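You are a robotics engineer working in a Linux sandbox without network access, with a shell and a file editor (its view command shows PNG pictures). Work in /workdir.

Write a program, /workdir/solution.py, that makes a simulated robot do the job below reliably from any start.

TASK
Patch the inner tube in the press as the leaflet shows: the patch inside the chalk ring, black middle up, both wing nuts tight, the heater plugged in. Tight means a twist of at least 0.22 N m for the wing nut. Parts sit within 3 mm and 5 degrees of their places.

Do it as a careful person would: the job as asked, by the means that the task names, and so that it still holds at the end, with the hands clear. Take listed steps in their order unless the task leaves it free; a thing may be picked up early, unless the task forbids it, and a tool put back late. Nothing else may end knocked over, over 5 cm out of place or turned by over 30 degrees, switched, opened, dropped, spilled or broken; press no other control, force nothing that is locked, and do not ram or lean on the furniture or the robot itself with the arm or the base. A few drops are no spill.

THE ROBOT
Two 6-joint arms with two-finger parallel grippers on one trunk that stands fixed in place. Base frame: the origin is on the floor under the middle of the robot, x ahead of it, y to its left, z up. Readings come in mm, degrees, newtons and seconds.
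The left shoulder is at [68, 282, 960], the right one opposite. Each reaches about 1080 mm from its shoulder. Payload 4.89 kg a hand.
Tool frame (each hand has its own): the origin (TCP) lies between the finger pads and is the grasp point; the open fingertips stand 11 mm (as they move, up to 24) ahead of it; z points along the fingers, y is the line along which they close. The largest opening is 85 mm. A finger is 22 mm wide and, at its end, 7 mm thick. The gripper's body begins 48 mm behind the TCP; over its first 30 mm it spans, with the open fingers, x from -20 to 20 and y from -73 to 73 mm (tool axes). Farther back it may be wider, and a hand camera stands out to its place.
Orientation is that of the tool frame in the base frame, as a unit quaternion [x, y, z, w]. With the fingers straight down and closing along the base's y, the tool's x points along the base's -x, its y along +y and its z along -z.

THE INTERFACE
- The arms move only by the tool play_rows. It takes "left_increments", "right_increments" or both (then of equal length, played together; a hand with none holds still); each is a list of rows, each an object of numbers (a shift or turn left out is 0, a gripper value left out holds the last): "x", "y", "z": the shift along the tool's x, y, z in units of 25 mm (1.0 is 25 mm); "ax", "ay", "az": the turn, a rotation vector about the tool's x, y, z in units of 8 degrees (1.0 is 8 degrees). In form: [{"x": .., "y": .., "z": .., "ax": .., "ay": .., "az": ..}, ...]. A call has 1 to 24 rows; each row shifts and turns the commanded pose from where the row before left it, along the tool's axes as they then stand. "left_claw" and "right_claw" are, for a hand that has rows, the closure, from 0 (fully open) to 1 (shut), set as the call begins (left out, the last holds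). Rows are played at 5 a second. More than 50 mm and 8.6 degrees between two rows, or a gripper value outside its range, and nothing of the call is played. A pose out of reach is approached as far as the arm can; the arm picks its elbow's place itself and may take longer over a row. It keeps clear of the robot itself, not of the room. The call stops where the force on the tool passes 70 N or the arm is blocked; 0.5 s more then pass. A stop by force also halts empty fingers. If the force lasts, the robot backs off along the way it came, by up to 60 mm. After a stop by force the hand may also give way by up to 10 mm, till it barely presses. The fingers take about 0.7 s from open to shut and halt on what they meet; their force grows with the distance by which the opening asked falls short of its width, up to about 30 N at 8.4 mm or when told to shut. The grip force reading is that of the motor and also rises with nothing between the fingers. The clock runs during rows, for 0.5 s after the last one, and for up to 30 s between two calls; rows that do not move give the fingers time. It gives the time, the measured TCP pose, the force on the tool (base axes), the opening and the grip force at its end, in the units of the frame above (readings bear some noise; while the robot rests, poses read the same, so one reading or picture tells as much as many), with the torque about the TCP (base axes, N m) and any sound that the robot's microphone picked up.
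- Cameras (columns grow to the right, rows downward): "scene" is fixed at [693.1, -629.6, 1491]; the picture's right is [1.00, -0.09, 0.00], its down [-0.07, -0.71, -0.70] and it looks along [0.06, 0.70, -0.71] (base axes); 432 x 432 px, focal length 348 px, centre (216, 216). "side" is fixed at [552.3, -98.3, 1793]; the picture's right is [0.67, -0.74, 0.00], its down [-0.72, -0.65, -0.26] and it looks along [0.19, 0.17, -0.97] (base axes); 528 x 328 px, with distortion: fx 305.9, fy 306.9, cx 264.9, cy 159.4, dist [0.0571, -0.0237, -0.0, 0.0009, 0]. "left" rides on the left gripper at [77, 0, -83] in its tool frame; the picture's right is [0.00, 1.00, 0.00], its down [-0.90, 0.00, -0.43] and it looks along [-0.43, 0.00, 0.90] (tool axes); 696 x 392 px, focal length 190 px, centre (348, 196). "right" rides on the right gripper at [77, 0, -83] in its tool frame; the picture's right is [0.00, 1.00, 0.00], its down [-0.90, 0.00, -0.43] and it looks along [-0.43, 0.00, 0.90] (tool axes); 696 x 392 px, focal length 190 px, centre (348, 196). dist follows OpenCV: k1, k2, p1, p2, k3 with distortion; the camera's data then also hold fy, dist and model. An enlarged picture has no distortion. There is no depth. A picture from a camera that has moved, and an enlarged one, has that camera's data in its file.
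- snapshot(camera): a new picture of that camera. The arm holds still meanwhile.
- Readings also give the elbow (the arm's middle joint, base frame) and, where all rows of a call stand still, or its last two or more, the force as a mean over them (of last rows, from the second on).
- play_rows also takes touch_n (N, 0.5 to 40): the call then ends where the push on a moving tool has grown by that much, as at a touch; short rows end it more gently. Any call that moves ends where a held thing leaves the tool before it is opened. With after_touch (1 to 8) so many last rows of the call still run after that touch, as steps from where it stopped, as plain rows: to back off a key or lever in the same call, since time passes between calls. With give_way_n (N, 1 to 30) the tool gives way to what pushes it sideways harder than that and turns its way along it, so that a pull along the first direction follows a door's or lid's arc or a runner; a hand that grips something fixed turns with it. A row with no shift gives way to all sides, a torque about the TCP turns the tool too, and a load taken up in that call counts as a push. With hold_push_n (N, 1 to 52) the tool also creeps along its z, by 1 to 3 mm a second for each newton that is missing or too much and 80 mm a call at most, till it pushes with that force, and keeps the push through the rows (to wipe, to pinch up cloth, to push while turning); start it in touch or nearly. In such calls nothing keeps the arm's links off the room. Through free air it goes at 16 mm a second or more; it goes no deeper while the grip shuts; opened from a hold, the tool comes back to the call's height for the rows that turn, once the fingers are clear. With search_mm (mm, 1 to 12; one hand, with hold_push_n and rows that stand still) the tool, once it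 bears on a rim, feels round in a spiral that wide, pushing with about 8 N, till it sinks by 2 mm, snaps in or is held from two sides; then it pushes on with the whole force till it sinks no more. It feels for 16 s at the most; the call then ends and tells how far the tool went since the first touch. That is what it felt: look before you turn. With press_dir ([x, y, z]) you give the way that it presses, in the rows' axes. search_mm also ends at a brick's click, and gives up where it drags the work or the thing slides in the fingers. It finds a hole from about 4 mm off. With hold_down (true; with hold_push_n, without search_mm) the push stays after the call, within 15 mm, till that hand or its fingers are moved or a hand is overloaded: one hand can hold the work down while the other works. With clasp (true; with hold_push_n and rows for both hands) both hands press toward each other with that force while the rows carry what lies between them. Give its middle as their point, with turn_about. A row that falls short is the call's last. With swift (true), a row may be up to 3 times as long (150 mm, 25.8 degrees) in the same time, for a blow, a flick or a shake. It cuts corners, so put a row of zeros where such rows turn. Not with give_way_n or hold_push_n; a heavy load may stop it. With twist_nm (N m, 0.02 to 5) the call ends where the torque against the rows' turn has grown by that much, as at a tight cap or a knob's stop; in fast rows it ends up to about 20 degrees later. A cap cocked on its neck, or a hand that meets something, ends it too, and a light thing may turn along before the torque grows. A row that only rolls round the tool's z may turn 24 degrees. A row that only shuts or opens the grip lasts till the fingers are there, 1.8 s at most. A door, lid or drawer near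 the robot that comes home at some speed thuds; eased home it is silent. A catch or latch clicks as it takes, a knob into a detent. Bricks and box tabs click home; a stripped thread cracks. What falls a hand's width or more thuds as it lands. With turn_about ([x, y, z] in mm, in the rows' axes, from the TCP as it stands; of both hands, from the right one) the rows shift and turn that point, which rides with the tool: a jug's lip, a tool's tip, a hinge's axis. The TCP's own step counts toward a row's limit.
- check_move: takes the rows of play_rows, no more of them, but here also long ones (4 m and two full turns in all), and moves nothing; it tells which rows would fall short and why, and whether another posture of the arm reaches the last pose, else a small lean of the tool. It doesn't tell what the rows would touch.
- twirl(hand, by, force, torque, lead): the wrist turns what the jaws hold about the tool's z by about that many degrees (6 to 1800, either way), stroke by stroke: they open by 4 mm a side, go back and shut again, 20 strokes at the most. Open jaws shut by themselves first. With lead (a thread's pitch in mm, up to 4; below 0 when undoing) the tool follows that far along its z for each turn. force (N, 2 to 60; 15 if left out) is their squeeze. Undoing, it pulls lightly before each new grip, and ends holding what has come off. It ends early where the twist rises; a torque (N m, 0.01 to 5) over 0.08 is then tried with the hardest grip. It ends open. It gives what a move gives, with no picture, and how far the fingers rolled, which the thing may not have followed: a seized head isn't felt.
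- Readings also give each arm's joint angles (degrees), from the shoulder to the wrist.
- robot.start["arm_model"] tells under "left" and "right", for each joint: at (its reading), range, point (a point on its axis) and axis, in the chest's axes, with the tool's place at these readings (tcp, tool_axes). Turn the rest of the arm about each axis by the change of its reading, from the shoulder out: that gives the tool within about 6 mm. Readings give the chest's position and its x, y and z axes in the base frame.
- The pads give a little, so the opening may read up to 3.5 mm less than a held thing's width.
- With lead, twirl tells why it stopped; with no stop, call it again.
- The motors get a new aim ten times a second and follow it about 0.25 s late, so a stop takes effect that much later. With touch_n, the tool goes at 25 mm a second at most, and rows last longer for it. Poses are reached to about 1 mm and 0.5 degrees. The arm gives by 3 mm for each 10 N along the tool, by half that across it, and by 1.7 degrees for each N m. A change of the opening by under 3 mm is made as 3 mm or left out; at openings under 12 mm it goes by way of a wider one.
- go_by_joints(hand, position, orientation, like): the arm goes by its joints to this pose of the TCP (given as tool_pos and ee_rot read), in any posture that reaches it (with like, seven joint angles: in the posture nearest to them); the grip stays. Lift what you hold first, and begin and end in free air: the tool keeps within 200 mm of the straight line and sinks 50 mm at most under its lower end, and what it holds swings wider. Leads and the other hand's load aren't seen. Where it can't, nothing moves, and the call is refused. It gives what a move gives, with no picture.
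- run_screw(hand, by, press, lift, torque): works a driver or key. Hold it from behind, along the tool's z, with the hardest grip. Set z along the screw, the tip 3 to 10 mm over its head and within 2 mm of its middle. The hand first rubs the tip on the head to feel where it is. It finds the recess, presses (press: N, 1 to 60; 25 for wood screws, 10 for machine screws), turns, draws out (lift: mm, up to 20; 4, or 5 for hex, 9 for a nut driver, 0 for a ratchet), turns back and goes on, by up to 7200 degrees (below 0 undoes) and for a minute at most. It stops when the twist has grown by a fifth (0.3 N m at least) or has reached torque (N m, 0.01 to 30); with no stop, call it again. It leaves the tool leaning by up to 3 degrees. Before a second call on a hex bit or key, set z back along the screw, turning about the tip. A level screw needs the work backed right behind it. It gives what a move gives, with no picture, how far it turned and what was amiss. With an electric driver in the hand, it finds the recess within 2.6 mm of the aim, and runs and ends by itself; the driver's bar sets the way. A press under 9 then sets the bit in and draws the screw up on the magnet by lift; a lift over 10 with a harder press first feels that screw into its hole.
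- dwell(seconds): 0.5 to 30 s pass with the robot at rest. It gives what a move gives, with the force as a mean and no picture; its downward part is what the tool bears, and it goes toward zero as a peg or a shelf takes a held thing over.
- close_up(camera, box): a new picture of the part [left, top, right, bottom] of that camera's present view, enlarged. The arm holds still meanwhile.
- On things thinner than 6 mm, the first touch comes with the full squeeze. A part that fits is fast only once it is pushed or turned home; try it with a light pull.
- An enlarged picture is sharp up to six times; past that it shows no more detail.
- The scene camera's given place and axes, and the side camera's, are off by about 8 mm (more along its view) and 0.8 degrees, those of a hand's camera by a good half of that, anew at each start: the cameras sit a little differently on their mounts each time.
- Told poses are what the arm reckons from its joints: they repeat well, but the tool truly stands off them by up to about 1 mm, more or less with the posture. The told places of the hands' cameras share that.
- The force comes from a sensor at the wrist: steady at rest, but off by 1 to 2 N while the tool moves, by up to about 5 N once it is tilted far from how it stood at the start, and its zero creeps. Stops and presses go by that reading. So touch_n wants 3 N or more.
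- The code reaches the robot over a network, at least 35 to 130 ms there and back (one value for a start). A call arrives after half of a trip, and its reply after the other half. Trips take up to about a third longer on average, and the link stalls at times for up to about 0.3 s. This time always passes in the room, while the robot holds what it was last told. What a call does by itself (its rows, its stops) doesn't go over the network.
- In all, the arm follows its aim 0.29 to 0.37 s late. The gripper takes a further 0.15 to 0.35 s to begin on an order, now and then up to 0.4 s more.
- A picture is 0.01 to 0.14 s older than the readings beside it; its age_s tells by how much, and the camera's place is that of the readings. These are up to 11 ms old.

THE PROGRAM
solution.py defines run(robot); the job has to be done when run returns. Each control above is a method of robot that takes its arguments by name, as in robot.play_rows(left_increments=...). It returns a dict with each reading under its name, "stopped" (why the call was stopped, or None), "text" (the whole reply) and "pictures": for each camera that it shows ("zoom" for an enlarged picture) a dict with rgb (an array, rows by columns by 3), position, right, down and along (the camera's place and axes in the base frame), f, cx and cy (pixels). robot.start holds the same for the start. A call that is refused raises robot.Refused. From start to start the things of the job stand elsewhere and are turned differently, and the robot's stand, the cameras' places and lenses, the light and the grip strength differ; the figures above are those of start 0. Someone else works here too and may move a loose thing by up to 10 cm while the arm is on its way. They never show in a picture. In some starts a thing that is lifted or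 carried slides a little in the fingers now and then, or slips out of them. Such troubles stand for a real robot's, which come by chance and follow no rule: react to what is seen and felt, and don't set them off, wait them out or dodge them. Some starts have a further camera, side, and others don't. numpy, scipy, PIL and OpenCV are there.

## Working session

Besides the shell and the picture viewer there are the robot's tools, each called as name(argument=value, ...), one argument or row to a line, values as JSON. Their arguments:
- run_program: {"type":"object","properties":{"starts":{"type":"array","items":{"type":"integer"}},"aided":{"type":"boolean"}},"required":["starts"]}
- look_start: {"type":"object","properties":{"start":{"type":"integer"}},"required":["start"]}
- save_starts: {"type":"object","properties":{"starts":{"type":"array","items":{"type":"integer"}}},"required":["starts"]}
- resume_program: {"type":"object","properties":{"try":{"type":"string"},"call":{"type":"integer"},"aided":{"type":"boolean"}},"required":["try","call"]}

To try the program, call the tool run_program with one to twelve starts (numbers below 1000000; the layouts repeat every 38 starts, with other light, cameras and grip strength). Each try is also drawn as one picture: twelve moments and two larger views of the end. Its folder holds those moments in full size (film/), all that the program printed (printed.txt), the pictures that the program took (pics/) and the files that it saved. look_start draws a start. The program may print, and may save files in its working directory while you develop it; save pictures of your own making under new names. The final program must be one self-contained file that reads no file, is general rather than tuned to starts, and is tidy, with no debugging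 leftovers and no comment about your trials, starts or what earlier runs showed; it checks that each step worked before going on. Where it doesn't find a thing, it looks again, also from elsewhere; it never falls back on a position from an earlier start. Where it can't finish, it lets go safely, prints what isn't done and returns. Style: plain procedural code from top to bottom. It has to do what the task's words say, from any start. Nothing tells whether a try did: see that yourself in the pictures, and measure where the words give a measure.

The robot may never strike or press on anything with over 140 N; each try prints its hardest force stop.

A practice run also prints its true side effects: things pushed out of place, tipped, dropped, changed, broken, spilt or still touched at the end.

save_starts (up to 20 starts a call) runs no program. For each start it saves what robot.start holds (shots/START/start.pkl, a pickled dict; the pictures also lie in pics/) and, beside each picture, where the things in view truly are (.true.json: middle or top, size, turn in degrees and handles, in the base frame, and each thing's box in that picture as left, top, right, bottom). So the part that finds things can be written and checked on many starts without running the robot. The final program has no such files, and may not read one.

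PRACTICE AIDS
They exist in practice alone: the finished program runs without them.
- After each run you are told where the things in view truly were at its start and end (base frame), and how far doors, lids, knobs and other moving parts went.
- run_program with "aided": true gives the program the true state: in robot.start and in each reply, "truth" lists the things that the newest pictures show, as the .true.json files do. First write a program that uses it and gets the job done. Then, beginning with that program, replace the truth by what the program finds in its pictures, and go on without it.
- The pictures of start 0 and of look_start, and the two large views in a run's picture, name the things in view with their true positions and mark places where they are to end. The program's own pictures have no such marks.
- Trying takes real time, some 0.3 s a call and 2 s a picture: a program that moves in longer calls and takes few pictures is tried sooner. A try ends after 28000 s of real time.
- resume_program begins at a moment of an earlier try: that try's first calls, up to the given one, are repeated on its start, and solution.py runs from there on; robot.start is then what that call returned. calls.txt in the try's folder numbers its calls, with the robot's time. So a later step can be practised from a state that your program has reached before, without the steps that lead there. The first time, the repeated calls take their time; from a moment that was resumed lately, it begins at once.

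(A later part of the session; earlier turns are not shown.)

```bash
cd /workdir && wc -l p*.py && diff <(cat old/v12/p1_core.py old/v12/p2_press.py old/v12/p3_parts.py old/v12/p4_fetch.py old/v12/p5_job.py) <(cat p1_core.py p2_press.py p3_parts.py p4_fetch.py p5_job.py)
```

```text
  276 p1_core.py
  173 p2_press.py
  185 p3_parts.py
  616 p4_fetch.py
  439 p5_job.py
   20 psum.py
 1709 total
283a284
> BASE_HEIGHT = 12.0
688c689,691
<         found += [(score, shape, place, yaw) for score, place, yaw in candidates(shape, view, *area, grain, most)]
---
>         for score, place, yaw in candidates(shape, view, *area, grain, most):
>             raised = place + (view["place"] - place) * BASE_HEIGHT / (view["place"] - place)[2]
>             found.append((score, shape, raised if kind not in SEATS and over_base(hand, raised) else place, yaw))
1347a1351,1359
> def take_again(hand, kind, place, yaw, clear, attempt):
>     """Lift a part that lies off its seat; by a strap, which may hold a finger up, the patch is tried crosswise too."""
>     crosswise = kind == "patch" and abs((place - on_press(hand))[1]) > 27 and attempt % 2 == 1
>     held = take(hand, kind, place, yaw, -90 * SIDE[hand] * crosswise, pitch_needed(hand, kind), GRIPS[kind][0] + 14,
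>                 on_table=False)
>     shift(hand, UP * (STUD_TOP + 8 if crosswise else clear), rest=1)
>     return held
> 
> 
1352,1353c1364,1365
<     opening, near, lying, upside_down = GRIPS[kind][0] + 14, [], None, False
<     for attempt in range(10):
---
>     near, lying, upside_down = [], None, False
>     for attempt in range(12):
1357,1358c1369
<             held = take(hand, kind, *lying, 0, pitch_needed(hand, kind), opening, on_table=False)
<             shift(hand, UP * clear, rest=1)
---
>             held = take_again(hand, kind, *lying, clear, attempt)
```

```bash
cd /workdir && cat p3_parts.py
```

```text
# ---------------------------------------------------------------- the loose parts

def arc(x, radius, low, high, bevel=0.0, start=0.0, stop=360.0):
    """Outline rows (x, y, normal x, normal y, low, high, bevel) of a round wall; a radius below 0 is a hole."""
    count = max(3, int(abs(radius) * np.radians(stop - start) / 1.5))
    gap = (stop - start) / count / 2
    spokes = ring_points(1.0, count, start + gap, stop + gap)[:, :2]
    return np.c_[[x, 0] + abs(radius) * spokes, np.sign(radius) * spokes, np.tile([low, high, bevel], (count, 1))]


def wall(a, b, low, high, bevel=0.0):
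    """Outline rows of a straight wall that faces to the right of the way from a to b."""
    along = np.subtract(b, a)
    count = max(2, int(np.linalg.norm(along) / 1.5))
    points = a + along * ((np.arange(count) + 0.5) / count)[:, None]
    return np.c_[points, np.tile([*unit(vec(along[1], -along[0])), low, high, bevel], (count, 1))]


def both_ends(*pieces):
    half = np.concatenate(pieces)
    return np.r_[half, half * [-1, -1, -1, -1, 1, 1, 1]]


def both_sides(*pieces):
    half = np.concatenate(pieces)
    return np.r_[half, half * [1, -1, 1, -1, 1, 1, 1]]


WING = [(0, 7.5), (9, 11), (10.5, 15.5), (7.5, 19.3), (3.5, 18.3), (-6, 8.5), (-10, 8.5)]
OUTLINES = {
    "patch": np.r_[arc(0, 20.1, 0, 3), arc(0, -14.25, 3.4, 3.4)],
    "plate": arc(0, 27, 6, 8),
    "block": both_ends(wall((27, 27), (-27, 27), 4, 26, 2), wall((30, 10), (30, 24), 4, 26, 2),
                       wall((30, -24), (30, -10), 4, 26, 2), arc(54, 11.5, 8, 18, 0, -130, 130),
                       arc(54, -4.7, 8, 18), wall((43, 8), (36, 8), 8, 18), wall((36, -8), (43, -8), 8, 18)),
    "bar": both_ends(wall((66, 19), (-66, 19), 0, 10), wall((68, -18), (68, 18), 0, 10),
                     arc(54, -5.2, 0, 10), arc(0, -13, 0, 10, 0, -90, 90)),
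    "fallen bar": both_ends(wall((66, 5), (-66, 5), 0, 38), wall((68, -4), (68, 4), 0, 38)),
    "nut": both_ends(arc(0, 8.5, 0, 10, 0, 20, 160), arc(0, -4.25, 0, 10, 0, -90, 90),
                     wall((18, 1.5), (12, 1.5), 9, 19), wall((12, -1.5), (18, -1.5), 9, 19),
                     wall((19.5, -1.2), (19.5, 1.2), 12, 20, 3.5)),
    "fallen nut": both_sides(wall((0, 0), (0, 7), 2, 15), wall((-10, 8), (-10, 0), 2, 15),
                             *[wall(a, b, 7, 10) for a, b in zip(WING, WING[1:])]),
    "plug": both_ends(wall((11.5, 9), (-11.5, 9), 0, 18, 2.5), wall((14, -6.5), (14, 6.5), 0, 18, 2.5)),
}
SYMMETRY = {"patch": 1, "plate": 1, "fallen nut": 360}
FACE = {"patch": 3.0, "plate": 8.0, "block": 20.0, "bar": 10.0, "fallen bar": 19.0,
        "nut": 10.0, "fallen nut": 9.0, "plug": 14.0}


def ramp(values, low, high):
    return np.clip((values - low) / (high - low), 0, 1)


def paint(kind, image):
    """How much each pixel of a white-balanced picture has the colour of this kind of part."""
    red, green, blue = np.moveaxis(image, -1, 0) / (cv2.dilate(image.max(-1), np.ones((3, 3))) + 0.1)
    light = np.log(np.maximum(image.min(-1), 0.05))
    yellow = ramp(green - blue, 0.04, 0.6) * ramp(red - green, 0.5, 0.35) * ramp(green - red, 0.1, 0.0)
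    return {"patch": ramp(red - green, 0.2, 0.6) * ramp(green - blue, 0.0, 0.1),
            "plate": np.maximum(light, -0.9) * 1.5,
            "block": ramp(red - green, 0.05, 0.6) * ramp(green - blue, 0.2, 0.1),
            "bar": ramp(blue - red, 0.06, 0.6),
            "nut": np.maximum(yellow, ramp(light, 0.2, 0.6)),
            "plug": np.maximum(yellow, ramp(light, 0.4, 0.7) * ramp(green - blue, 0.02, 0.1)),
            "press": ramp(green - np.maximum(red, blue), 0.03, 0.12)}[kind.split()[-1]].astype(np.float32)


def share_of_outline(matched, in_sight):
    """How well an outline matches; where it is out of sight, it counts only a little against it."""
    return matched / (0.3 + 0.7 * in_sight)


def candidates(kind, view, middle, half, grain, most=4):
    """Places on the level plane through middle that match the part's outline, best first: (score, place, yaw)."""
    outline = OUTLINES[kind]
    radius = int(np.abs(outline[:, :2]).max() * 1.1 / grain) + 2
    image, points = top_view(view, middle + UP * FACE[kind], half, grain)
    smooth = cv2.GaussianBlur(np.maximum(paint(kind, image), -0.3), (0, 0), 1.0)
    hidden = cv2.dilate(sample(view["hidden"], project(view, points)), np.ones((3, 3)))
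    pictured = cv2.erode((image.max(2) > 0).astype(np.uint8), np.ones((7, 7)))
    slopes = np.array(np.gradient(smooth)) * (1 - hidden) * pictured
    slopes /= np.hypot(*slopes) + 0.06
    best, best_yaw = np.zeros(smooth.shape, np.float32), np.zeros(smooth.shape)
    for yaw in range(0, SYMMETRY.get(kind, 180), 3 if radius * grain > 50 else 10):
        spin = turn(UP * yaw)[:2, :2]
        cells = tuple(np.round(outline[:, :2] @ spin.T / grain).astype(int).T + radius)
        means = []
        for layer, weights in zip((*slopes, hidden), (*(-spin @ outline[:, 2:4].T), 1.0)):
            kernel = np.zeros((2 * radius + 1,) * 2, np.float32)
            np.add.at(kernel, cells, weights / len(outline))
            means.append(cv2.filter2D(layer, -1, kernel, borderType=cv2.BORDER_CONSTANT))
        score = share_of_outline(means[0] + means[1], 1 - means[2])
        best_yaw[score > best] = yaw
        best = np.maximum(best, score)
    found = []
    for _ in range(most):
        peak = np.unravel_index(best.argmax(), best.shape)
        found.append((float(best[peak]), points[peak] - UP * FACE[kind], float(best_yaw[peak])))
        best[np.linalg.norm(points - points[peak], axis=-1) < max(12, 0.6 * radius * grain)] = 0
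    return found


def orange_disc(view, near):
    """The patch by its colour, however it leans: its middle, the bearing of its slope and its breadth; or None."""
    grain, diameter = 0.5, 2 * OUTLINES["patch"][:, 0].max()
    image, points = top_view(view, near, 160, grain)
    orange = cv2.GaussianBlur(paint("patch", image), (0, 0), 1.0)
    mask = (orange > max(0.55 * orange.max(), 0.33)).astype(np.uint8)
    for edge in cv2.findContours(mask, cv2.RETR_EXTERNAL, cv2.CHAIN_APPROX_NONE)[0]:
        m = cv2.moments(cv2.convexHull(edge))
        spread, ways = np.linalg.eigh(vec([m["mu02"], m["mu11"]], [m["mu11"], m["mu20"]]) / max(m["m00"], 1))
        breadth, length = 4 * grain * np.sqrt(np.abs(spread))
        if 34 < length < 56 and breadth > 10:
            ray = points[0, 0] + vec(m["m01"], m["m10"], 0) * grain / m["m00"] - view["place"]
            return view["place"] + ray * diameter / length, bearing(ways[:, 0]), breadth * diameter / length
    return None


def silhouette(outline, eye):
    """Where the walls of an outline end as seen from eye, and the outward directions there."""
    normal, (low, high, bevel) = outline[:, 2:4], outline[:, 4:].T
    out, rise = ((eye[:2] - outline[:, :2]) * normal).sum(1), eye[2] - (low + high) / 2
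    outward = np.c_[normal * rise[:, None], -out] / np.hypot(out, rise)[:, None]
    corner = np.c_[outline[:, :2] - normal * bevel[:, None], np.where(out < 0, high - bevel, low + bevel)]
    return corner + outward * (bevel[:, None] - 0.25), outward


def fit(kind, view, place, axes, freedom):
    """Pull a part's outline onto the picture's edges; freedom is how far it may shift and turn along its own axes.

    Returns the share of the outline that lies on an edge, and the pose.
    """
    def posed(x):
        return place + axes @ (x * freedom)[:3], axes @ turn((x * freedom)[3:])

    def pixels(x, points):
        origin, frame = posed(x)
        return project(view, origin + points @ frame.T)

    image, x = cv2.GaussianBlur(paint(kind, view["rgb"]), (0, 0), 0.8), np.zeros(6)
    for span in [9.0] * (kind == "fallen bar") + [5.0, 2.5, 1.2]:
        origin, frame = posed(x)
        points, outward = silhouette(OUTLINES[kind], (view["place"] - origin) @ frame)
        in_sight = sample(view["hidden"], pixels(x, points[None]))[0] < 0.5
        steps = np.arange(-span - 0.6, span + 0.61, 0.15)
        path = pixels(x, points[:, None] + outward[:, None] * steps[:, None])
        profile = sample(image, path, cv2.BORDER_REPLICATE)
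        drop, steps = profile[:, :-8] - profile[:, 8:], steps[4:-4]
        peak = (drop * (1 - 0.5 * (steps / span) ** 2)).argmax(1)
        strength = drop[np.arange(len(peak)), peak]
        weight = np.maximum(drop - 0.6 * strength[:, None], 0) * (np.abs(steps - steps[peak, None]) < 1.0)
        seen = in_sight & (strength > 0.12) & ((path > 0) & (path < image.shape[::-1])).all((1, 2))
        if seen.sum() < 8:
            return 0.0, place, axes
        offset = weight[seen] @ steps / weight[seen].sum(1)
        points, outward = points[seen], outward[seen]
        target = pixels(x, points + outward * offset[:, None])
        across = pixels(x, points + outward) - pixels(x, points)
        across /= (across ** 2).sum(1, keepdims=True)

        def misses(x):
            return ((pixels(x, points) - target) * across).sum(1)

        for _ in range(6):
            miss = misses(x)
            slope = np.stack([(misses(x + 0.01 * e) - miss) / 0.01 for e in np.eye(6)])
            trust = 1 / (1 + (miss / (0.25 * span)) ** 2) ** 2 / (0.4 * span) ** 2
            x = x - np.linalg.solve(slope * trust @ slope.T + np.eye(6), slope * trust @ miss + x)
    return share_of_outline((np.abs(misses(x)) < 0.6).sum() / len(seen), in_sight.mean()), *posed(x)


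def raised_bar(view, near):
    """How well the bar matches if it may rest on something near a place on the table, and its pose."""
    view, found = dict(view, hidden=np.zeros_like(view["hidden"])), []
    for level in (10, 25, 40):
        _, place, yaw = candidates("bar", view, near + UP * level, 160, 2.0, 1)[0]
        for pitch in (-25, 0, 25):
            pose = place, turn(UP * yaw) @ turn((0, pitch, 0))
            for _ in range(3):
                quality, *pose = fit("bar", view, *pose, np.full(6, 10.0))
            found.append((quality, *pose))
    return max(found, key=lambda f: f[0])
```

```bash
cd /workdir && cat p1_core.py p2_press.py
```

```text
"""Patch the inner tube: patch, mould plate, heater block, clamp bar, two wing nuts, heater plug.

Lengths are in millimetres, angles in degrees, forces in newtons and twists in newton metres.
"""
from itertools import product

import cv2
import numpy as np
from scipy.optimize import least_squares
from scipy.spatial.transform import Rotation as Rot

HANDS = ("right", "left")
SIDE = {"left": 1.0, "right": -1.0}
UP = np.array([0.0, 0.0, 1.0])
FINGERS_DOWN = np.diag([-1.0, 1.0, -1.0])
WORKPLACE = np.array([770.0, -40.0, -180.0])  # middle of the first survey, from the chest

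state = {}


class Trouble(Exception):
    """A step could not be done."""


def vec(*values):
    return np.array(values, float)


def unit(v):
    return v / max(np.linalg.norm(v), 1e-9)


def wrap(angle, period=360.0):
    return (angle + period / 2) % period - period / 2


def heading(angle):
    return vec(np.cos(np.radians(angle)), np.sin(np.radians(angle)), 0.0)


def bearing(v):
    return float(np.degrees(np.arctan2(v[1], v[0])))


def turn(rotvec):
    return Rot.from_rotvec(np.radians(rotvec)).as_matrix()


# ---------------------------------------------------------------- arms

def attitude(yaw, lean=(0.0, 0.0)):
    """Tool axes with the fingers down, turned by yaw, then swung toward lean (degrees in x and y)."""
    return turn([lean[1], -lean[0], 0.0]) @ turn(UP * yaw) @ FINGERS_DOWN


def yaw_and_lean(axes):
    z = axes[:, 2]
    flat = np.hypot(z[0], z[1])
    lean = z[:2] / max(flat, 1e-9) * np.degrees(np.arctan2(flat, -z[2]))
    return bearing(-(turn([-lean[1], lean[0], 0.0]) @ axes)[:, 0]), lean


def shoulder(hand):
    return state["shoulder"][hand]


def arm_plane(hand, place, axes):
    """Bearing of the arm's plane, and the millimetres of reach to spare at a tool pose."""
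    wrist = place - 242.0 * axes[:, 2] - shoulder(hand)
    angle = bearing(wrist) + SIDE[hand] * np.degrees(np.arcsin(min(134.0 / np.hypot(*wrist[:2]), 1.0)))
    joint = wrist - 100.0 * unit(np.cross(axes[:, 2], heading(angle + 90)))
    return angle, 817.0 - np.hypot(joint @ heading(angle), joint[2])


def spare_reach(hand, place, axes):
    return arm_plane(hand, place, axes)[1]


def wrist_roll(hand, place, axes):
    return wrap(yaw_and_lean(axes)[0] - arm_plane(hand, place, axes)[0])


def leaning_out(hand, place, yaw):
    """Tool axes at this yaw with the least outward lean that reaches the place."""
    outward = unit((place - shoulder(hand))[:2])
    for lean in np.arange(0.0, 30.0, 0.5):
        if spare_reach(hand, place, attitude(yaw, lean * outward)) > 1.5:
            break
    return attitude(yaw, lean * outward)


def drawn_in(hand, place, axes):
    """The pose, drawn toward the shoulder as far as the arm's reach demands."""
    inward = unit((shoulder(hand) - place) * [1, 1, 0])
    for distance in range(0, 400, 2):
        if spare_reach(hand, place + distance * inward, axes) > 1.5:
            break
    return place + distance * inward, axes


def call(name, **arguments):
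    reply = getattr(state["robot"], name)(**arguments)
    state["readings"].update(reply)
    return reply


def reading(hand, name):
    return np.array(state["readings"][f"{hand}_{name}"], float)


def tool(hand):
    return reading(hand, "tool_pos"), Rot.from_quat(reading(hand, "ee_rot")).as_matrix()


def width(hand):
    return float(reading(hand, "gripper_width"))


def play(hand, rows, opening=None, **options):
    if opening is not None:
        options[hand + "_claw"] = float(np.clip(1.0 - opening / 85.0, 0.0, 1.0))
    return call("play_rows", **{hand + "_increments": rows}, **options)


def row(shift=(0, 0, 0), rotvec=(0, 0, 0)):
    values = np.r_[np.divide(shift, 25.0), np.divide(rotvec, 8.0)]
    return dict(zip(("x", "y", "z", "ax", "ay", "az"), map(float, values)))


def rows_through(hand, poses, step=45.0, swing=8.0):
    """Rows from the present pose through the given ones, turning the way the wrist's range allows."""
    def describe(place, axes):
        roll = wrist_roll(hand, place, axes)
        return np.r_[place, arm_plane(hand, place, axes)[0] + roll, yaw_and_lean(axes)[1]]

    place, axes = tool(hand)
    start, rows = describe(place, axes), []
    for pose in poses:
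        change = describe(*pose) - start
        count = int(max(1, np.ceil(np.linalg.norm(change[:3]) / step),
                        np.ceil((abs(change[3]) + np.linalg.norm(change[4:])) / swing)))
        for k in range(1, count + 1):
            at = start + change * k / count
            next_axes = attitude(at[3], at[4:])
            rows.append(row(axes.T @ (at[:3] - place), Rot.from_matrix(axes.T @ next_axes).as_rotvec(degrees=True)))
            place, axes = at[:3], next_axes
        start = start + change
    return rows


def follow(hand, poses, opening=None, step=45.0, rest=0, **options):
    """Move through the poses; returns why the arm stopped early, or None."""
    rows = rows_through(hand, poses, step) + [row()] * rest
    for first in range(0, len(rows), 24):
        stopped = play(hand, rows[first:first + 24], opening, **options)["stopped"]
        if stopped:
            note("stopped", "touch" if "changed by as much" in stopped else stopped[:90], tool(hand)[0], reading(hand, "wrist_force"))
            return stopped
    return None


def move(hand, place, axes=None, **options):
    return follow(hand, [(place, tool(hand)[1] if axes is None else axes)], **options)


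def settle(hand, place, axes, **options):
    """Go to a pose in free air and take out what error is left."""
    for _ in range(4):
        stopped = move(hand, place, axes, **options)
        here, now = tool(hand)
        if stopped or np.linalg.norm(here - place) < 0.45 and Rot.from_matrix(now.T @ axes).magnitude() < 0.005:
            break
    return stopped


def shift(hand, by, step=15.0, rest=0, **options):
    """Shift the commanded pose; unlike move, this is true under load as well."""
    count = int(np.clip(np.ceil(np.linalg.norm(by) / step), 1, 24 - rest))
    return play(hand, [row(tool(hand)[1].T @ by / count)] * count + [row()] * rest, **options)["stopped"]


def grip(hand, opening):
    play(hand, [row()], opening)
    return width(hand)


def travel(hand, place, axes, **options):
    """Go to a pose by way of a height that clears the press."""
    here, now = tool(hand)
    height = state["ring"][2] + 125.0
    stops = [drawn_in(hand, vec(p[0], p[1], height), a) for p, a in ((here, now), (place, axes)) if p[2] < height - 1]
    return follow(hand, stops + [(place, axes)], **options)


def park(hand):
    place = shoulder(hand) + vec(420.0, 30.0 * SIDE[hand], 120.0)
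    if np.linalg.norm(tool(hand)[0] - place) > 20:
        travel(hand, place, attitude(0.0))


# ---------------------------------------------------------------- cameras

def camera_of(hand, picture):
    """A hand picture with the camera's pose corrected for how it sits on its mount."""
    axes = np.stack([picture["right"], picture["down"], picture["along"]], 1)
    view = dict(rgb=(picture["rgb"] / state["grey"][hand]).astype(np.float32),
                hidden=np.zeros(picture["rgb"].shape[:2], np.float32),
                f=picture["f"], centre=vec(picture["cx"], picture["cy"]),
                told=(np.array(picture["position"], float), Rot.from_matrix(axes).as_matrix()))
    return remounted(view, state["mount"][hand])


def remounted(view, mount):
    place, axes = view["told"]
    return dict(view, place=place + axes @ mount[:3], axes=axes @ turn(mount[3:6]))


def project(view, points):
    local = (points - view["place"]) @ view["axes"]
    return view["centre"] + view["f"] * local[..., :2] / np.maximum(local[..., 2:], 1.0)


def sample(image, pixels, outside=cv2.BORDER_CONSTANT):
    pixels = np.clip(pixels - 0.5, -9999, 9999).astype(np.float32)
    return cv2.remap(image, pixels[..., 0], pixels[..., 1], cv2.INTER_LINEAR, borderMode=outside)


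def top_view(view, middle, half, grain):
    """The picture as a map of the level plane through middle; rows run along x, columns along y."""
    half = np.broadcast_to(half, 2)
    xs, ys = (middle[k] + np.arange(-half[k], half[k] + grain / 2, grain) for k in (0, 1))
    points = np.stack(np.broadcast_arrays(xs[:, None], ys[None, :], middle[2]), -1)
    return sample(view["rgb"], project(view, points)), points


def hiding(view, shapes):
    """The picture with what these convex shapes cover marked as hidden."""
    hidden = view["hidden"].copy()
    for corners in shapes:
        cv2.fillConvexPoly(hidden, cv2.convexHull(np.clip(project(view, corners), -9999, 9999).astype(np.int32)), 1)
    return dict(view, hidden=hidden)


def box_corners(xs, ys, zs):
    return np.array([(x, y, z) for x in xs for y in ys for z in zs], float)


def ring_points(radius, count=48, start=0.0, stop=360.0):
    angles = np.radians(np.linspace(start, stop, count, endpoint=False))
    return radius * np.stack([np.cos(angles), np.sin(angles), 0 * angles], -1)


def look(hand, points, most=6.0):
    """An enlarged picture that takes in the given points."""
    place, axes = tool(hand)
    mount = state["camera"][hand]
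    whole = remounted(dict(mount, told=(place + axes @ mount["place"], axes @ mount["axes"])), state["mount"][hand])
    pixels = project(whole, np.reshape(points, (-1, 3)))
    frame = 2 * mount["centre"]
    low, high = np.clip(pixels.min(0), 0, frame), np.clip(pixels.max(0), 0, frame)
    half = frame / 2 * np.clip(((high - low + 4) / frame).max(), 1 / most, 0.9)
    middle = np.clip((low + high) / 2, half, frame - half)
    box = [int(round(v)) for v in np.r_[middle - half, middle + half]]
    return camera_of(hand, call("close_up", camera=hand, box=box)["pictures"]["zoom"])


def begin(robot):
    state.update(robot=robot, readings=dict(robot.start), shoulder={}, camera={}, press={}, done=[], nuts=[],
                 mount={hand: np.zeros(6) for hand in HANDS}, grey={hand: np.ones(3) for hand in HANDS},
                 missed=[], ring=np.add(robot.start["chest position"], WORKPLACE))
    for hand in HANDS:
        state["shoulder"][hand] = np.add(robot.start["chest position"], robot.start["arm_model"][hand]["point"][0])
        place, axes = tool(hand)
        view = camera_of(hand, robot.start["pictures"][hand])
        state["camera"][hand] = dict(f=view["f"], centre=view["centre"],
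                                     place=axes.T @ (view["place"] - place), axes=axes.T @ view["axes"])


# ---------------------------------------------------------------- the press

RING_RADIUS = 23.3
RING_HEIGHT = 40.0
BASE = np.array([75.0, 90.0])  # half the length of its sides
BASE_HEIGHT = 12.0
STUD_SPAN = 54.0
STUD_TOP = 58.7
TUBE_RADIUS = 20.0
TUBE_BEND = 150.0  # the tube's middle line runs at this distance round the oblong TUBE_CORE
TUBE_CORE = np.array([[150.0, -130.0], [277.0, 130.0]])
SURVEY_OFFSETS = ((0.0, 0.0), (-120.0, 90.0), (60.0, -110.0), (-60.0, 0.0))
BOLTS = np.array([[x, y, -25.2] for x in (-61.0, 61.0) for y in (-76.0, 76.0)])


def bright_lines(image):
    grey = cv2.GaussianBlur(image.mean(2), (0, 0), 0.7)
    return cv2.morphologyEx(grey, cv2.MORPH_TOPHAT, cv2.getStructuringElement(cv2.MORPH_ELLIPSE, (7, 7)))


def find_ring(view, near, half):
    """Middle and apparent radius of the chalk ring on the level plane through near, or None."""
    image, points = top_view(view, near, np.add(half, 32), 1.0)
    lines = np.sqrt(bright_lines(image))
    distance = np.hypot(*np.mgrid[-32:33, -32:33])
    best = (0.0, None, None)
    for radius in RING_RADIUS + np.arange(-2, 2.1):
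        pattern = np.exp(-(distance - radius) ** 2 / 2.5).astype(np.float32)
        match = cv2.matchTemplate(lines, pattern, cv2.TM_CCOEFF_NORMED)
        i, j = np.unravel_index(match.argmax(), match.shape)
        if match[i, j] > best[0]:
            best = (match[i, j], points[i + 32, j + 32], radius)
    score, middle, radius = best
    if score < 0.45:
        return None
    grey, spokes, steps = view["rgb"].mean(2), ring_points(1.0, 90), np.arange(-3, 3.01, 0.2)
    for _ in range(3):
        profile = sample(grey, project(view, middle + spokes[:, None] * (radius + steps)[:, None]))
        ground = np.maximum(profile[:, :2].mean(1), profile[:, -2:].mean(1))[:, None]
        weight = np.maximum(profile - (ground + profile.max(1, keepdims=True)) / 2, 0)
        clear = weight.sum(1) > 0.4 * np.median(weight.sum(1))
        offsets = (weight @ steps)[clear] / weight.sum(1)[clear]
        terms = np.c_[spokes[clear, :2], np.ones(clear.sum())]
        change = least_squares(lambda c: terms @ c - offsets, np.zeros(3), loss="cauchy", f_scale=0.15).x
        middle, radius = middle + vec(*change[:2], 0), radius + change[2]
    return middle, radius


def find_bolt(view, near):
    """Middle of a bright bolt head on the press's base, or None."""
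    image, points = top_view(view, near, 11, 0.25)
    grey = cv2.GaussianBlur(image.min(2), (0, 0), 1.5)
    ground, peak = np.median(grey), np.percentile(grey[16:-16, 16:-16], 94)
    count, labels, stats, _ = cv2.connectedComponentsWithStats((grey > (ground + peak) / 2).astype(np.uint8))
    for k in range(1, count):
        left, top, wide, tall, area = stats[k]
        inside = min(left, top) > 0 and max(left + wide, top + tall) < len(grey)
        if inside and peak > ground + 0.13 and 400 < area < 1700 and area > 0.6 * max(wide, tall) ** 2:
            return points[labels == k].mean(0)
    return None


def press_marks(view, near):
    """The ring's middle and the bolt heads in a picture, as (point on the press, pixel) pairs."""
    ring = find_ring(view, near, 35)
    if ring is None:
        return []
    marks = [(np.zeros(3), project(view, ring[0]))]
    middle = view["place"] + (ring[0] - view["place"]) * RING_RADIUS / ring[1]
    for bolt in BOLTS:
        found = find_bolt(view, middle + bolt)
        if found is not None:
            marks.append((bolt, project(view, found)))
    return marks


def calibrate(hand):
    """Look at the press from five wrist poses; solve for the camera's seat and the press's place."""
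    near = state["ring"]
    away = (near - shoulder(hand)) * [1, 1, 0]
    ahead, across = unit(away), np.cross(UP, unit(away))
    facing = bearing(ahead) + SIDE[hand] * 9.0
    seen = []

    def misfit(x):
        errors = [project(remounted(view, x[:6]), x[6:9] + points @ turn(UP * x[9]).T) - pixels
                  for view, points, pixels in seen]
        return np.r_[np.concatenate(errors).ravel(), x[:3] / 50, x[3:6] / 5]

    for height in (160.0, 135.0, 190.0):
        spot = near - ahead * max(np.linalg.norm(away) - 840.0, 0.0) + UP * height
        for aside, roll, lean in ((0, 0, 0), (0, 80, 0), (-50, 0, 25), (50, 0, -25), (0, -80, 0)):
            travel(hand, *drawn_in(hand, spot + aside * across, attitude(facing + roll, lean * across[:2])),
                   opening=85.0, rest=3)
            view = look(hand, near + BOLTS * 1.35)
            marks = press_marks(view, near)
            if marks:
                seen.append((view, np.array([m[0] for m in marks]), np.array([m[1] for m in marks])))
        if len(seen) >= 4 and sum(len(points) for _, points, _ in seen) >= 12:
            solution = least_squares(misfit, np.r_[state["mount"][hand], near, 0.0], loss="cauchy", f_scale=0.5)
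            note("calibrate", hand, [len(s[1]) for s in seen], solution.x, np.percentile(np.abs(solution.fun), [50, 80, 100]))
            if np.percentile(np.abs(solution.fun), 80) < 1.0:
                state["mount"][hand], state["ring"] = solution.x[:6], solution.x[6:9]
                state["press"][hand] = solution.x[6:9], solution.x[9]
                return
    raise Trouble("the press could not be measured")


def other(hand):
    return HANDS[1 - HANDS.index(hand)]


def press_frame(hand):
    return turn(UP * state["press"][hand][1])


def on_press(hand, x=0.0, y=0.0, z=0.0):
    """A point given from the ring's middle, as this hand has measured the press."""
    return state["press"][hand][0] + press_frame(hand) @ vec(x, y, z)


def table_height(hand):
    return on_press(hand)[2] - RING_HEIGHT


def off_tube(hand, points):
    """How far points lie outside the tube's middle line, and the way outward there."""
    local = (points - on_press(hand))[..., :2]
    out = local - np.clip(local, *TUBE_CORE)
    distance = np.linalg.norm(out, axis=-1)
    return distance - TUBE_BEND, out @ np.eye(2, 3) / np.maximum(distance, 1.0)[..., None]


def over_base(hand, points):
    """How far the innermost of these points reaches over the edge of the press's base."""
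    return max((BASE - np.abs((points - on_press(hand)) @ press_frame(hand))[..., :2]).min(-1).max(), 0.0)


def survey(offset=(0.0, 0.0)):
    """One picture of each half of the table; the table's colour becomes the cameras' grey."""
    state.update(survey=[], emptied={})
    for hand in HANDS:
        if state["press"]:
            park(other(hand))
        middle = state["ring"] + vec(offset[0], offset[1] + 210.0 * SIDE[hand], -RING_HEIGHT)
        lookout = drawn_in(hand, middle + vec(-110.0, 0.0, 420.0), attitude(0.0, (13.0, 0.0)))
        travel(hand, *lookout, opening=85.0, rest=2)
        view = look(hand, middle + np.array([[x, y, 0.0] for x in (-260, 230) for y in (-330, 330)]))
        patch = top_view(view, middle, (110, 150), 4.0)[0].reshape(-1, 3)
        grey = np.maximum(np.median(patch, 0), 1e-3)
        state["grey"][hand] = state["grey"][hand] * grey
        state["survey"].append(dict(view, rgb=view["rgb"] / grey))


def find_press():
    for offset in SURVEY_OFFSETS:
        survey(offset)
        for view in state["survey"]:
            image, points = top_view(view, state["ring"] + vec(*offset, -25.0), (280, 440), 4.0)
            green = cv2.GaussianBlur(paint("press", image), (0, 0), 12)
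            base = points[np.unravel_index(green.argmax(), green.shape)]
            ring = find_ring(view, base + UP * 25.0, 100)
            note("press", green.max(), base, ring)
            if ring is not None:
                state["ring"] = ring[0]
                for hand in HANDS:
                    park(other(hand))
                    calibrate(hand)
                survey()
                return
    raise Trouble("the press was not found")
```

```bash
cd /workdir && sed -n 1,330p p4_fetch.py
```

```text
# ---------------------------------------------------------------- finding and taking a part

# width between the fingers, opening asked to hold it, height of the fingertips over its underside
GRIPS = {"patch": (40.0, 37.0, -1.0), "plate": (54.0, 46.0, 1.5), "block": (54.0, 0.0, 6.0),
         "bar": (38.0, 0.0, 2.0), "fallen bar": (10.0, 0.0, 22.0), "nut": (17.0, 0.0, 3.0),
         "fallen nut": (38.0, 0.0, 1.5), "plug": (18.0, 0.0, 1.5), "socket": (22.0, 0.0, 30.0)}
SEATS = {"patch": 0.0, "plate": 3.0, "block": 11.0, "bar": 37.0}
BAR_TOP = 47.0
SOCKET_TOP = 55.0
REST_HEIGHT = 20.0
TABLE = np.array([[-216.0, -398.0], [240.0, 470.0]])
SHELF = 250.0  # how far beyond the ring the shelf over the table begins
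HIDING_PLACES = ((15.0, 190.0), (15.0, -190.0), (100.0, 270.0), (100.0, -270.0))
# the turns of the hand from the part's own yaw, and the pitches, with which it can be gripped
TURNS = {"patch": range(0, 360, 15), "plate": range(0, 360, 15),
         "block": (0, 180), "bar": (0, 180), "fallen bar": (0, 180),
         "nut": (*range(-45, 46, 15), *range(135, 226, 15)), "fallen nut": (170, 180, 190),
         "plug": range(156, 205, 8)}
PITCHES = {"plug": (-55, -45), "fallen nut": (0, -15, 15)}
DRAGGING = {"nut": 5.5, "fallen nut": 5.5, "plug": 15.0}  # cost of first dragging a part clear of the press
WING_PLAY = 33.0  # degrees that a nut can turn between the pads till its wings meet them
SURE_ENOUGH = 0.47
ON_TABLE = vec(10, 10, 0.01, 0.01, 0.01, 15)


def press_boxes():
    """What stands on the press by now, as boxes (middle x, half x, half y, top) from the ring's middle."""
    boxes = [(0, 36, 90, 3), (0, 24, 125, 0)] + [(end * STUD_SPAN, 5, 5, STUD_TOP) for end in (-1, 1)]
    if "block" in state["done"]:
        boxes += [(0, 30, 27, 37), (0, 68, 19, BAR_TOP), (0, 11, 11, SOCKET_TOP)]
    return boxes + [(nut["end"] * STUD_SPAN, 20, 20, 76) for nut in state["nuts"]]


def table_in(hand, view):
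    """The picture with the press and the tube marked as hiding the table."""
    press = [box_corners((middle - half_x, middle + half_x), (-half_y, half_y), (-20, top))
             for middle, half_x, half_y, top in press_boxes()]
    wall_points = TUBE_RADIUS * ring_points(1.0, 16)
    hoops = [vec(*np.where(spoke[:2] > 0, TUBE_CORE[1], TUBE_CORE[0]), TUBE_RADIUS - RING_HEIGHT)
             + spoke * (TUBE_BEND + wall_points[:, :1]) + UP * wall_points[:, 1:2]
             for spoke in ring_points(1.0, 60, 3, 363)]
    tube = [np.r_[hoops[k - 1], hoops[k]] for k in range(len(hoops))]
    return hiding(view, [on_press(hand) + corners @ press_frame(hand).T for corners in press + tube])


def sightings(kind, hand, view, middle, half, grain, most):
    """The part in any of the ways it may lie within the table's bounds, as (score, shape, place, yaw)."""
    ways = [(shape, 0.0) for shape in OUTLINES if shape.endswith(kind)] + [(kind, REST_HEIGHT)] * (kind == "patch")
    found = []
    for shape, level in ways:
        low, high = (np.clip(middle[:2] + s * half, *(state["ring"][:2] + TABLE)) for s in (-1, 1))
        area = vec(*(low + high) / 2, table_height(hand) + level), np.maximum((high - low) / 2, 20)
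        for score, place, yaw in candidates(shape, view, *area, grain, most):
            raised = place + (view["place"] - place) * BASE_HEIGHT / (view["place"] - place)[2]
            found.append((score, shape, raised if kind not in SEATS and over_base(hand, raised) else place, yaw))
    return found


def likely_places(kind, wanted):
    """Where the survey pictures show something like the part; likely ones in reach of the wanted hand come first."""
    def rank(sighting):
        return -sighting[0] - 0.15 * (spare_reach(wanted, sighting[2] + UP * 70, FINGERS_DOWN) > 12)

    found, places, grain = [], [], 2.5 if kind in ("block", "bar") else 1.5
    for hand, view in zip(HANDS, state["survey"]):
        found += sightings(kind, hand, table_in(hand, view), state["ring"], 500, grain, 4)
    for _, _, place, _ in sorted(found, key=rank):
        if all(np.linalg.norm((place - old)[:2]) > 25 for old in places + state["emptied"].get(kind, [])):
            places.append(place)
            note("likely", kind, place)
    return places[:3]


def finger_reach(opening):
    """How far the fingertips stand ahead of the TCP."""
    return float(np.interp(opening, (0, 18, 40, 55, 85), (23.8, 24.1, 22.3, 20.0, 10.8)))


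def grasp_pose(kind, place, yaw, pitch):
    """The tool's pose to take a part that lies at place, tipped by pitch about the line along which it closes."""
    span, _, height = GRIPS[kind]
    axes = attitude(yaw, pitch * heading(yaw)[:2])
    along = max(pitch, 0) / 4.5 - 7.0 if kind == "fallen nut" else pitch / 9.0
    tips = place + UP * (height + 11.0 * abs(np.sin(np.radians(pitch)))) + heading(yaw) * along
    return tips - axes[:, 2] * finger_reach(span), axes


def pitch_needed(hand, kind):
    """How far this hand has to be tipped in order to bring the part over its goal on the press."""
    over_studs = on_press(hand, state["goal"][0], 0.0, STUD_TOP + 8)
    return next((p for p in range(30) if spare_reach(hand, *grasp_pose(kind, over_studs, 0.0, p)) > 3), 30)


def hand_for(kind, place, wanted):
    """The hand that reaches the part and then the press with the least tipping; wanted wins a tie."""
    def cost(hand):
        short = 12.0 - spare_reach(hand, vec(*place[:2], place[2] + 70), FINGERS_DOWN)
        return 5 * max(short, 0.0) + pitch_needed(hand, kind) + 0.5 * (hand != wanted)

    return wanted if kind == "plug" else min(HANDS, key=cost)


def pin_yaw(view, place, yaw):
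    """Of the plug's two ends, the one without the yellow cord."""
    yellow = paint("plug", view["rgb"]) * ramp(view["rgb"][..., 1] - view["rgb"][..., 2], 0.1, 0.3)
    amounts = [sample(yellow, project(view, place + UP * 6 + np.array(
        [ring_points(r, 12, end - 25, end + 25) for r in range(28, 48, 2)]))).mean() for end in (yaw, yaw + 180)]
    return yaw + 180 * (amounts[0] > amounts[1])


def right_size(view, place):
    """Whether the patch looks as large as it would at this height; that tells its rest from the table."""
    fitted = fit("patch", view, place, np.eye(3), vec(20, 20, 30, 0.01, 0.01, 0.01))[1]
    return abs(fitted[2] - place[2]) < REST_HEIGHT / 2


def inspect(hand, kind, near):
    """Look closely around a place, from both sides if it is by the tube.

    Returns how sure the best find is, the shape that the part shows, its place, its yaw and the picture.
    """
    park(other(hand))
    (off, outward), found = off_tube(hand, near), []
    for facing in (0.0, 0.9 * bearing(outward)) if abs(off) < 30 else (0.0,):
        travel(hand, *drawn_in(hand, vec(*near[:2], table_height(hand) + 170), attitude(facing)), opening=85.0, rest=2)
        view = table_in(hand, look(hand, near + ring_points(135.0, 8)))
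        for score, shape, place, yaw in sightings(kind, hand, view, near, 160, 1.5 if kind in SEATS else 1.0, 3):
            for across in (0, 90) if kind == "plug" else (0,):
                quality, fitted, axes = fit(shape, view, place, turn(UP * (yaw + across)), ON_TABLE)
                quality *= kind != "patch" or right_size(view, fitted)
                found.append(((score + quality) / 2, shape, fitted, bearing(axes[:, 0]), view))
        disc = orange_disc(view, near) if kind == "patch" else None
        if disc is not None:
            found.append((SURE_ENOUGH + 0.01, "stray patch", *disc[:2], view))
        if kind == "bar" and max(f[0] for f in found) < 0.6:
            quality, place, axes = raised_bar(view, vec(*near[:2], table_height(hand)))
            if place[2] > table_height(hand) + 5:
                found.append((quality - 0.1, "stray bar", place, bearing(axes[:, 0]), view))
    note("inspect", hand, [f[:4] for f in sorted(found, key=lambda f: -f[0])[:2]])
    sure, shape, place, yaw, view = max(found, key=lambda f: f[0] - np.linalg.norm((f[2] - near)[:2]) / 2000)
    return sure, shape, place, pin_yaw(view, place, yaw) if kind == "plug" else yaw, view


def find(kind, wanted, near):
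    """Where the part lies: (hand, shape, place, yaw, picture). Looks near first, then all over the table."""
    least = SURE_ENOUGH - 0.08 * (kind == "plate")
    for offset in (None,) + SURVEY_OFFSETS:
        if offset is not None:
            survey(offset)
        under_tube = [on_press(wanted, x, y, -RING_HEIGHT) for x, y in HIDING_PLACES if offset == SURVEY_OFFSETS[0]]
        for guess in near + likely_places(kind, wanted) + under_tube:
            for _ in range(2):
                hand = hand_for(kind, guess, wanted)
                sure, shape, place, yaw, view = inspect(hand, kind, guess)
                state["emptied"].setdefault(kind, []).append(place if sure > least else guess)
                if sure < least:
                    break
                if hand == hand_for(kind, place, wanted) and np.linalg.norm((place - guess)[:2]) < 120:
                    return hand, shape, place, yaw, view
                guess = place
        near = []
    raise Trouble(f"the {kind} was not found")


def clearance(hand, at, axes, opening):
    """The room between the hand and the press or the shelf, and between the gripper's body and the tube."""
    profile = [(opening / 2 + y, z) for y, z in ((0, 22), (8, 22), (12, 0), (20, -12))]
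    profile += [(45, -20), (55, -25), (62, -35)]
    fingers = np.concatenate([box_corners((-11, 0, 11), (-y, y), (z,)) for y, z in profile]) @ axes.T + at
    body = np.r_[box_corners(range(-20, 21, 10), np.linspace(-73, 73, 19), (-48, -70)),
                 box_corners(range(-38, 106, 11), range(-33, 34, 11), (-78,))] @ axes.T + at
    points = (np.r_[fingers, body] - on_press(hand)) @ press_frame(hand)
    outside = [np.maximum(np.abs(points - (middle, 0, -100)) - (half_x, half_y, top + 100), 0)
               for middle, half_x, half_y, top in press_boxes()]
    over_tube = np.maximum(body[:, 2] - table_height(hand) - TUBE_RADIUS, 0)
    to_tube = np.hypot(off_tube(hand, body)[0], over_tube).min() - TUBE_RADIUS
    return min(np.linalg.norm(outside, axis=-1).min(), to_tube, SHELF - points[:, 0].max())


def tube_overlap(hand, place, points):
    """By how much points come too near the tube, or reach past it, as seen from a part at place."""
    off = off_tube(hand, points)[0] * np.sign(off_tube(hand, place)[0])
    return max(TUBE_RADIUS + 10.0 - off.min(), 0.0)


def finger_corners(at, axes, opening):
    return at + box_corners((-11, 11), (-opening / 2 - 12, 0, opening / 2 + 12), (11,)) @ axes.T


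def clutter(view):
    """How much each pixel differs from the bare table: coloured or bright things stand in the fingers' way."""
    high, low = view["rgb"].max(2), view["rgb"].min(2)
    odd = np.maximum(ramp((high - low) / (high + 0.15), 0.12, 0.22), ramp(low, 1.5, 1.8))
    return (odd * (1 - view["hidden"])).astype(np.float32)


def clutter_beside(kind, place, yaw, view):
    frame = turn(UP * yaw)
    return clutter(hiding(view, [place + silhouette(OUTLINES[kind], (view["place"] - place) @ frame)[0] @ frame.T]))


def grasp_cost(hand, place, at, axes, opening):
    """How cramped or strained the hand is at a grasp of the part at place; infinite where it would hit something."""
    room, roll = clearance(hand, at, axes, opening), abs(wrist_roll(hand, at, axes))
    reach = min(spare_reach(hand, at + UP * rise, axes) for rise in (0, 50))
    if room < 1.5:
        return np.inf
    return (max(12 - room, 0) ** 2 / 5 + tube_overlap(hand, place, finger_corners(at, axes, opening)) / 4
            + 2 * max(3 - reach, 0) + roll / 300 + 50 * (roll > 170))


def misses_at(place, yaw):
    return sum(np.linalg.norm(old - place) < 8 and abs(wrap(turned - yaw, 180)) < 7 for old, turned in state["missed"])


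def beside_press(hand, place):
    return over_base(hand, place + ring_points(70.0)) > 0


def best_grasp(hand, kind, place, yaw, view, slope=0.0, swung=False):
    """The grasp with the most room for the hand: (turn from the part's yaw, pitch, opening, shift along the part).

    For a small part that is beside the press or was missed, turns that only serve to drag it away count as well.
    Returns None where the hand has no room at all.
    """
    outline, busy = OUTLINES[kind], clutter_beside(kind, place, yaw, view)
    cornered = beside_press(hand, place) or any(misses_at(place, yaw + extra) for extra in TURNS[kind])
    turns = {*TURNS[kind], *range(0, 360, 15)} if cornered and kind in DRAGGING else TURNS[kind]
    usual_pitches = PITCHES.get(kind, (pitch_needed(hand, kind), -15, 15, -28, 28))
    if kind == "fallen nut" and swung:  # a nut that a swing has not righted rests on its wing tips: swing it further
        usual_pitches = (25, 15, 0)
    options = []
    for extra, along, room in product(turns, (0, -58, 58) if kind.endswith("bar") else (0,), (14, 7)):
        between = outline[:, :2] @ turn(UP * extra)[:2, :2]
        span = max(2 * np.abs(between[np.abs(between[:, 0]) < 14, 1]).max(), GRIPS[kind][0])
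        point, opening = place + (heading(yaw) * np.sqrt(1 - slope ** 2) + UP * slope) * along, span + room
        on_table = point[2] < table_height(hand) + REST_HEIGHT - 4
        beside, across = np.linspace(span / 2 + 2, opening / 2 + 10, 6), np.linspace(-13, 13, 9)
        prints, sweep = (point + box_corners(across, ys, (4,)) @ turn(UP * (yaw + extra)).T
                         for ys in (np.r_[-beside, beside], np.linspace(-1, 1, 21) * (opening / 2 + 9)))
        blocked = 30 * sample(busy, project(view, prints[None])).mean() + 3 * over_base(hand, sweep)
        askew = (wrap(extra, 180) / 30) ** 2 * (kind not in ("patch", "plate"))
        cost, pitches = (askew, usual_pitches) if extra in TURNS[kind] else (DRAGGING[kind], (0, -15, 15))
        cost += blocked * on_table + 5 / room + 4 * misses_at(point, yaw + extra)
        cost += abs(along) / 20 + max(along * slope, 0) / 4
        for pitch in pitches:
            cramped = grasp_cost(hand, place, *grasp_pose(kind, point, yaw + extra, pitch), opening)
            options.append((cost + cramped + abs(pitch - pitches[0]) / 7, extra, pitch, opening, along))
    note("grasp", kind, sorted(options)[:3])
    return min(options)[1:] if min(options)[0] < np.inf else None


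def holds(hand, kind):
    span, asked, _ = GRIPS[kind]
    return max(span - 4.5, asked + 1.2) < width(hand) < span + 2.5


def empty(hand, kind):
    return not holds(hand, kind) and width(hand) < GRIPS[kind][1] + 3


def reach_down(hand, kind, at, axes, aside):
    """Lower the open fingers to a grasp, by way of aside where the tube is in their way; False if they are held up."""
    beside_tube = np.linalg.norm(aside) > 0.5
    if beside_tube:
        move(hand, at + aside + UP * (OUTLINES[kind][:, 5].max() + 3 - GRIPS[kind][2]), axes, step=4.0, touch_n=4.0)
        shift(hand, (at - tool(hand)[0]) * [1, 1, 0], step=2.0, rest=1, touch_n=12.0)
        shift(hand, (at - tool(hand)[0]) * UP, step=2.0, rest=1, touch_n=12.0)
    elif move(hand, at, axes, step=4.0, touch_n=4.0) and tool(hand)[0][2] > at[2] + 0.7:
        shift(hand, UP * 2, rest=1)
        move(hand, at, axes, step=2.0, touch_n=5.0)
    note("reached", tool(hand)[0] - at, aside, reading(hand, "wrist_force"))
    return tool(hand)[0][2] < at[2] + 3


def take(hand, kind, place, yaw, extra, pitch, opening, along=0, on_table=True):
    """Look again from close by, grip the part and slide it clear of the tube: its pose in the tool frame, or None."""
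    outline = OUTLINES[kind]
    at, axes = grasp_pose(kind, place, yaw + extra, pitch)
    hover = 80.0 if kind == "fallen bar" else max(table_height(hand) + 50.0 - place[2], 25.0)
    travel(hand, *drawn_in(hand, at + UP * hover, axes), opening=opening, rest=2)
    view = look(hand, place + ring_points(np.abs(outline[:, :2]).max() + 18, 8))
    quality, fitted, frame = fit(kind, table_in(hand, view) if on_table else view, place, turn(UP * yaw), ON_TABLE)
    note("hover", kind, quality, fitted, fitted - place, wrap(bearing(frame[:, 0]) - yaw))
    if quality < 0.22 or np.linalg.norm(fitted - place) > 6:
        return None
    if kind not in ("patch", "plate"):
        yaw = bearing(frame[:, 0])
    off_middle = heading(yaw) * along
    at, axes = grasp_pose(kind, fitted + off_middle, yaw + extra, pitch)
    off, outward = off_tube(hand, fitted)
    away = np.sign(off) * outward
    aside = away * tube_overlap(hand, fitted, finger_corners(at, axes, opening)) * on_table
    settle(hand, *drawn_in(hand, at + aside + UP * hover, axes))
    gripped = reach_down(hand, kind, at, axes, aside) and grip(hand, GRIPS[kind][1]) and holds(hand, kind)
    note("gripped", kind, width(hand), reading(hand, "gripper_force"), tool(hand)[0] - at, reading(hand, "wrist_force"))
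    if not gripped:
        state["missed"].append((fitted + off_middle, yaw + extra))
        grip(hand, opening)
        shift(hand, UP * hover + aside)
        return None
    at, axes = tool(hand)
    askew = np.clip(wrap(extra, 180), -WING_PLAY, WING_PLAY) if kind == "nut" else 180 * (kind not in SEATS)
    if on_table:
        points = np.r_[fitted + outline[:, :2] @ frame[:, :2].T, finger_corners(at - off_middle, axes, opening)]
        way = unit(away + off_middle / 60.0)
        slide = way * next((d for d in range(0, 100, 3) if tube_overlap(hand, fitted, points + way * d) < 3), 100)
        if slide.any() and shift(hand, slide + UP * 0.5, step=5.0, touch_n=25.0):
            note("stalled", slide, tool(hand)[0] - at, width(hand), reading(hand, "wrist_force"))
            grip(hand, opening + 7)
            shift(hand, UP * hover)
            return None
        state["taken from"] = fitted + slide, turn(UP * (yaw + extra - askew))
    return axes.T @ (fitted - at) * [1, 0, 1], axes.T @ turn(UP * (yaw + extra - askew))


def drag(hand, kind, place, yaw, pitch, opening, legs):
    """Grip a part where it lies, slide it over the table leg by leg, and let go; returns where it is left."""
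    at, axes = grasp_pose(kind, place, yaw, pitch)
    travel(hand, *drawn_in(hand, at + UP * 60, axes), opening=opening, rest=2)
    if reach_down(hand, kind, at, axes, np.zeros(3)) and grip(hand, GRIPS[kind][1]) > GRIPS[kind][1] + 3:
        for leg in legs:
            shift(hand, leg, step=3.0, touch_n=25.0)
            place = place + leg
            note("dragged", tool(hand)[0] - at, width(hand), reading(hand, "wrist_force"))
    else:
        state["missed"].append((place, yaw))
    grip(hand, opening + 5)
```

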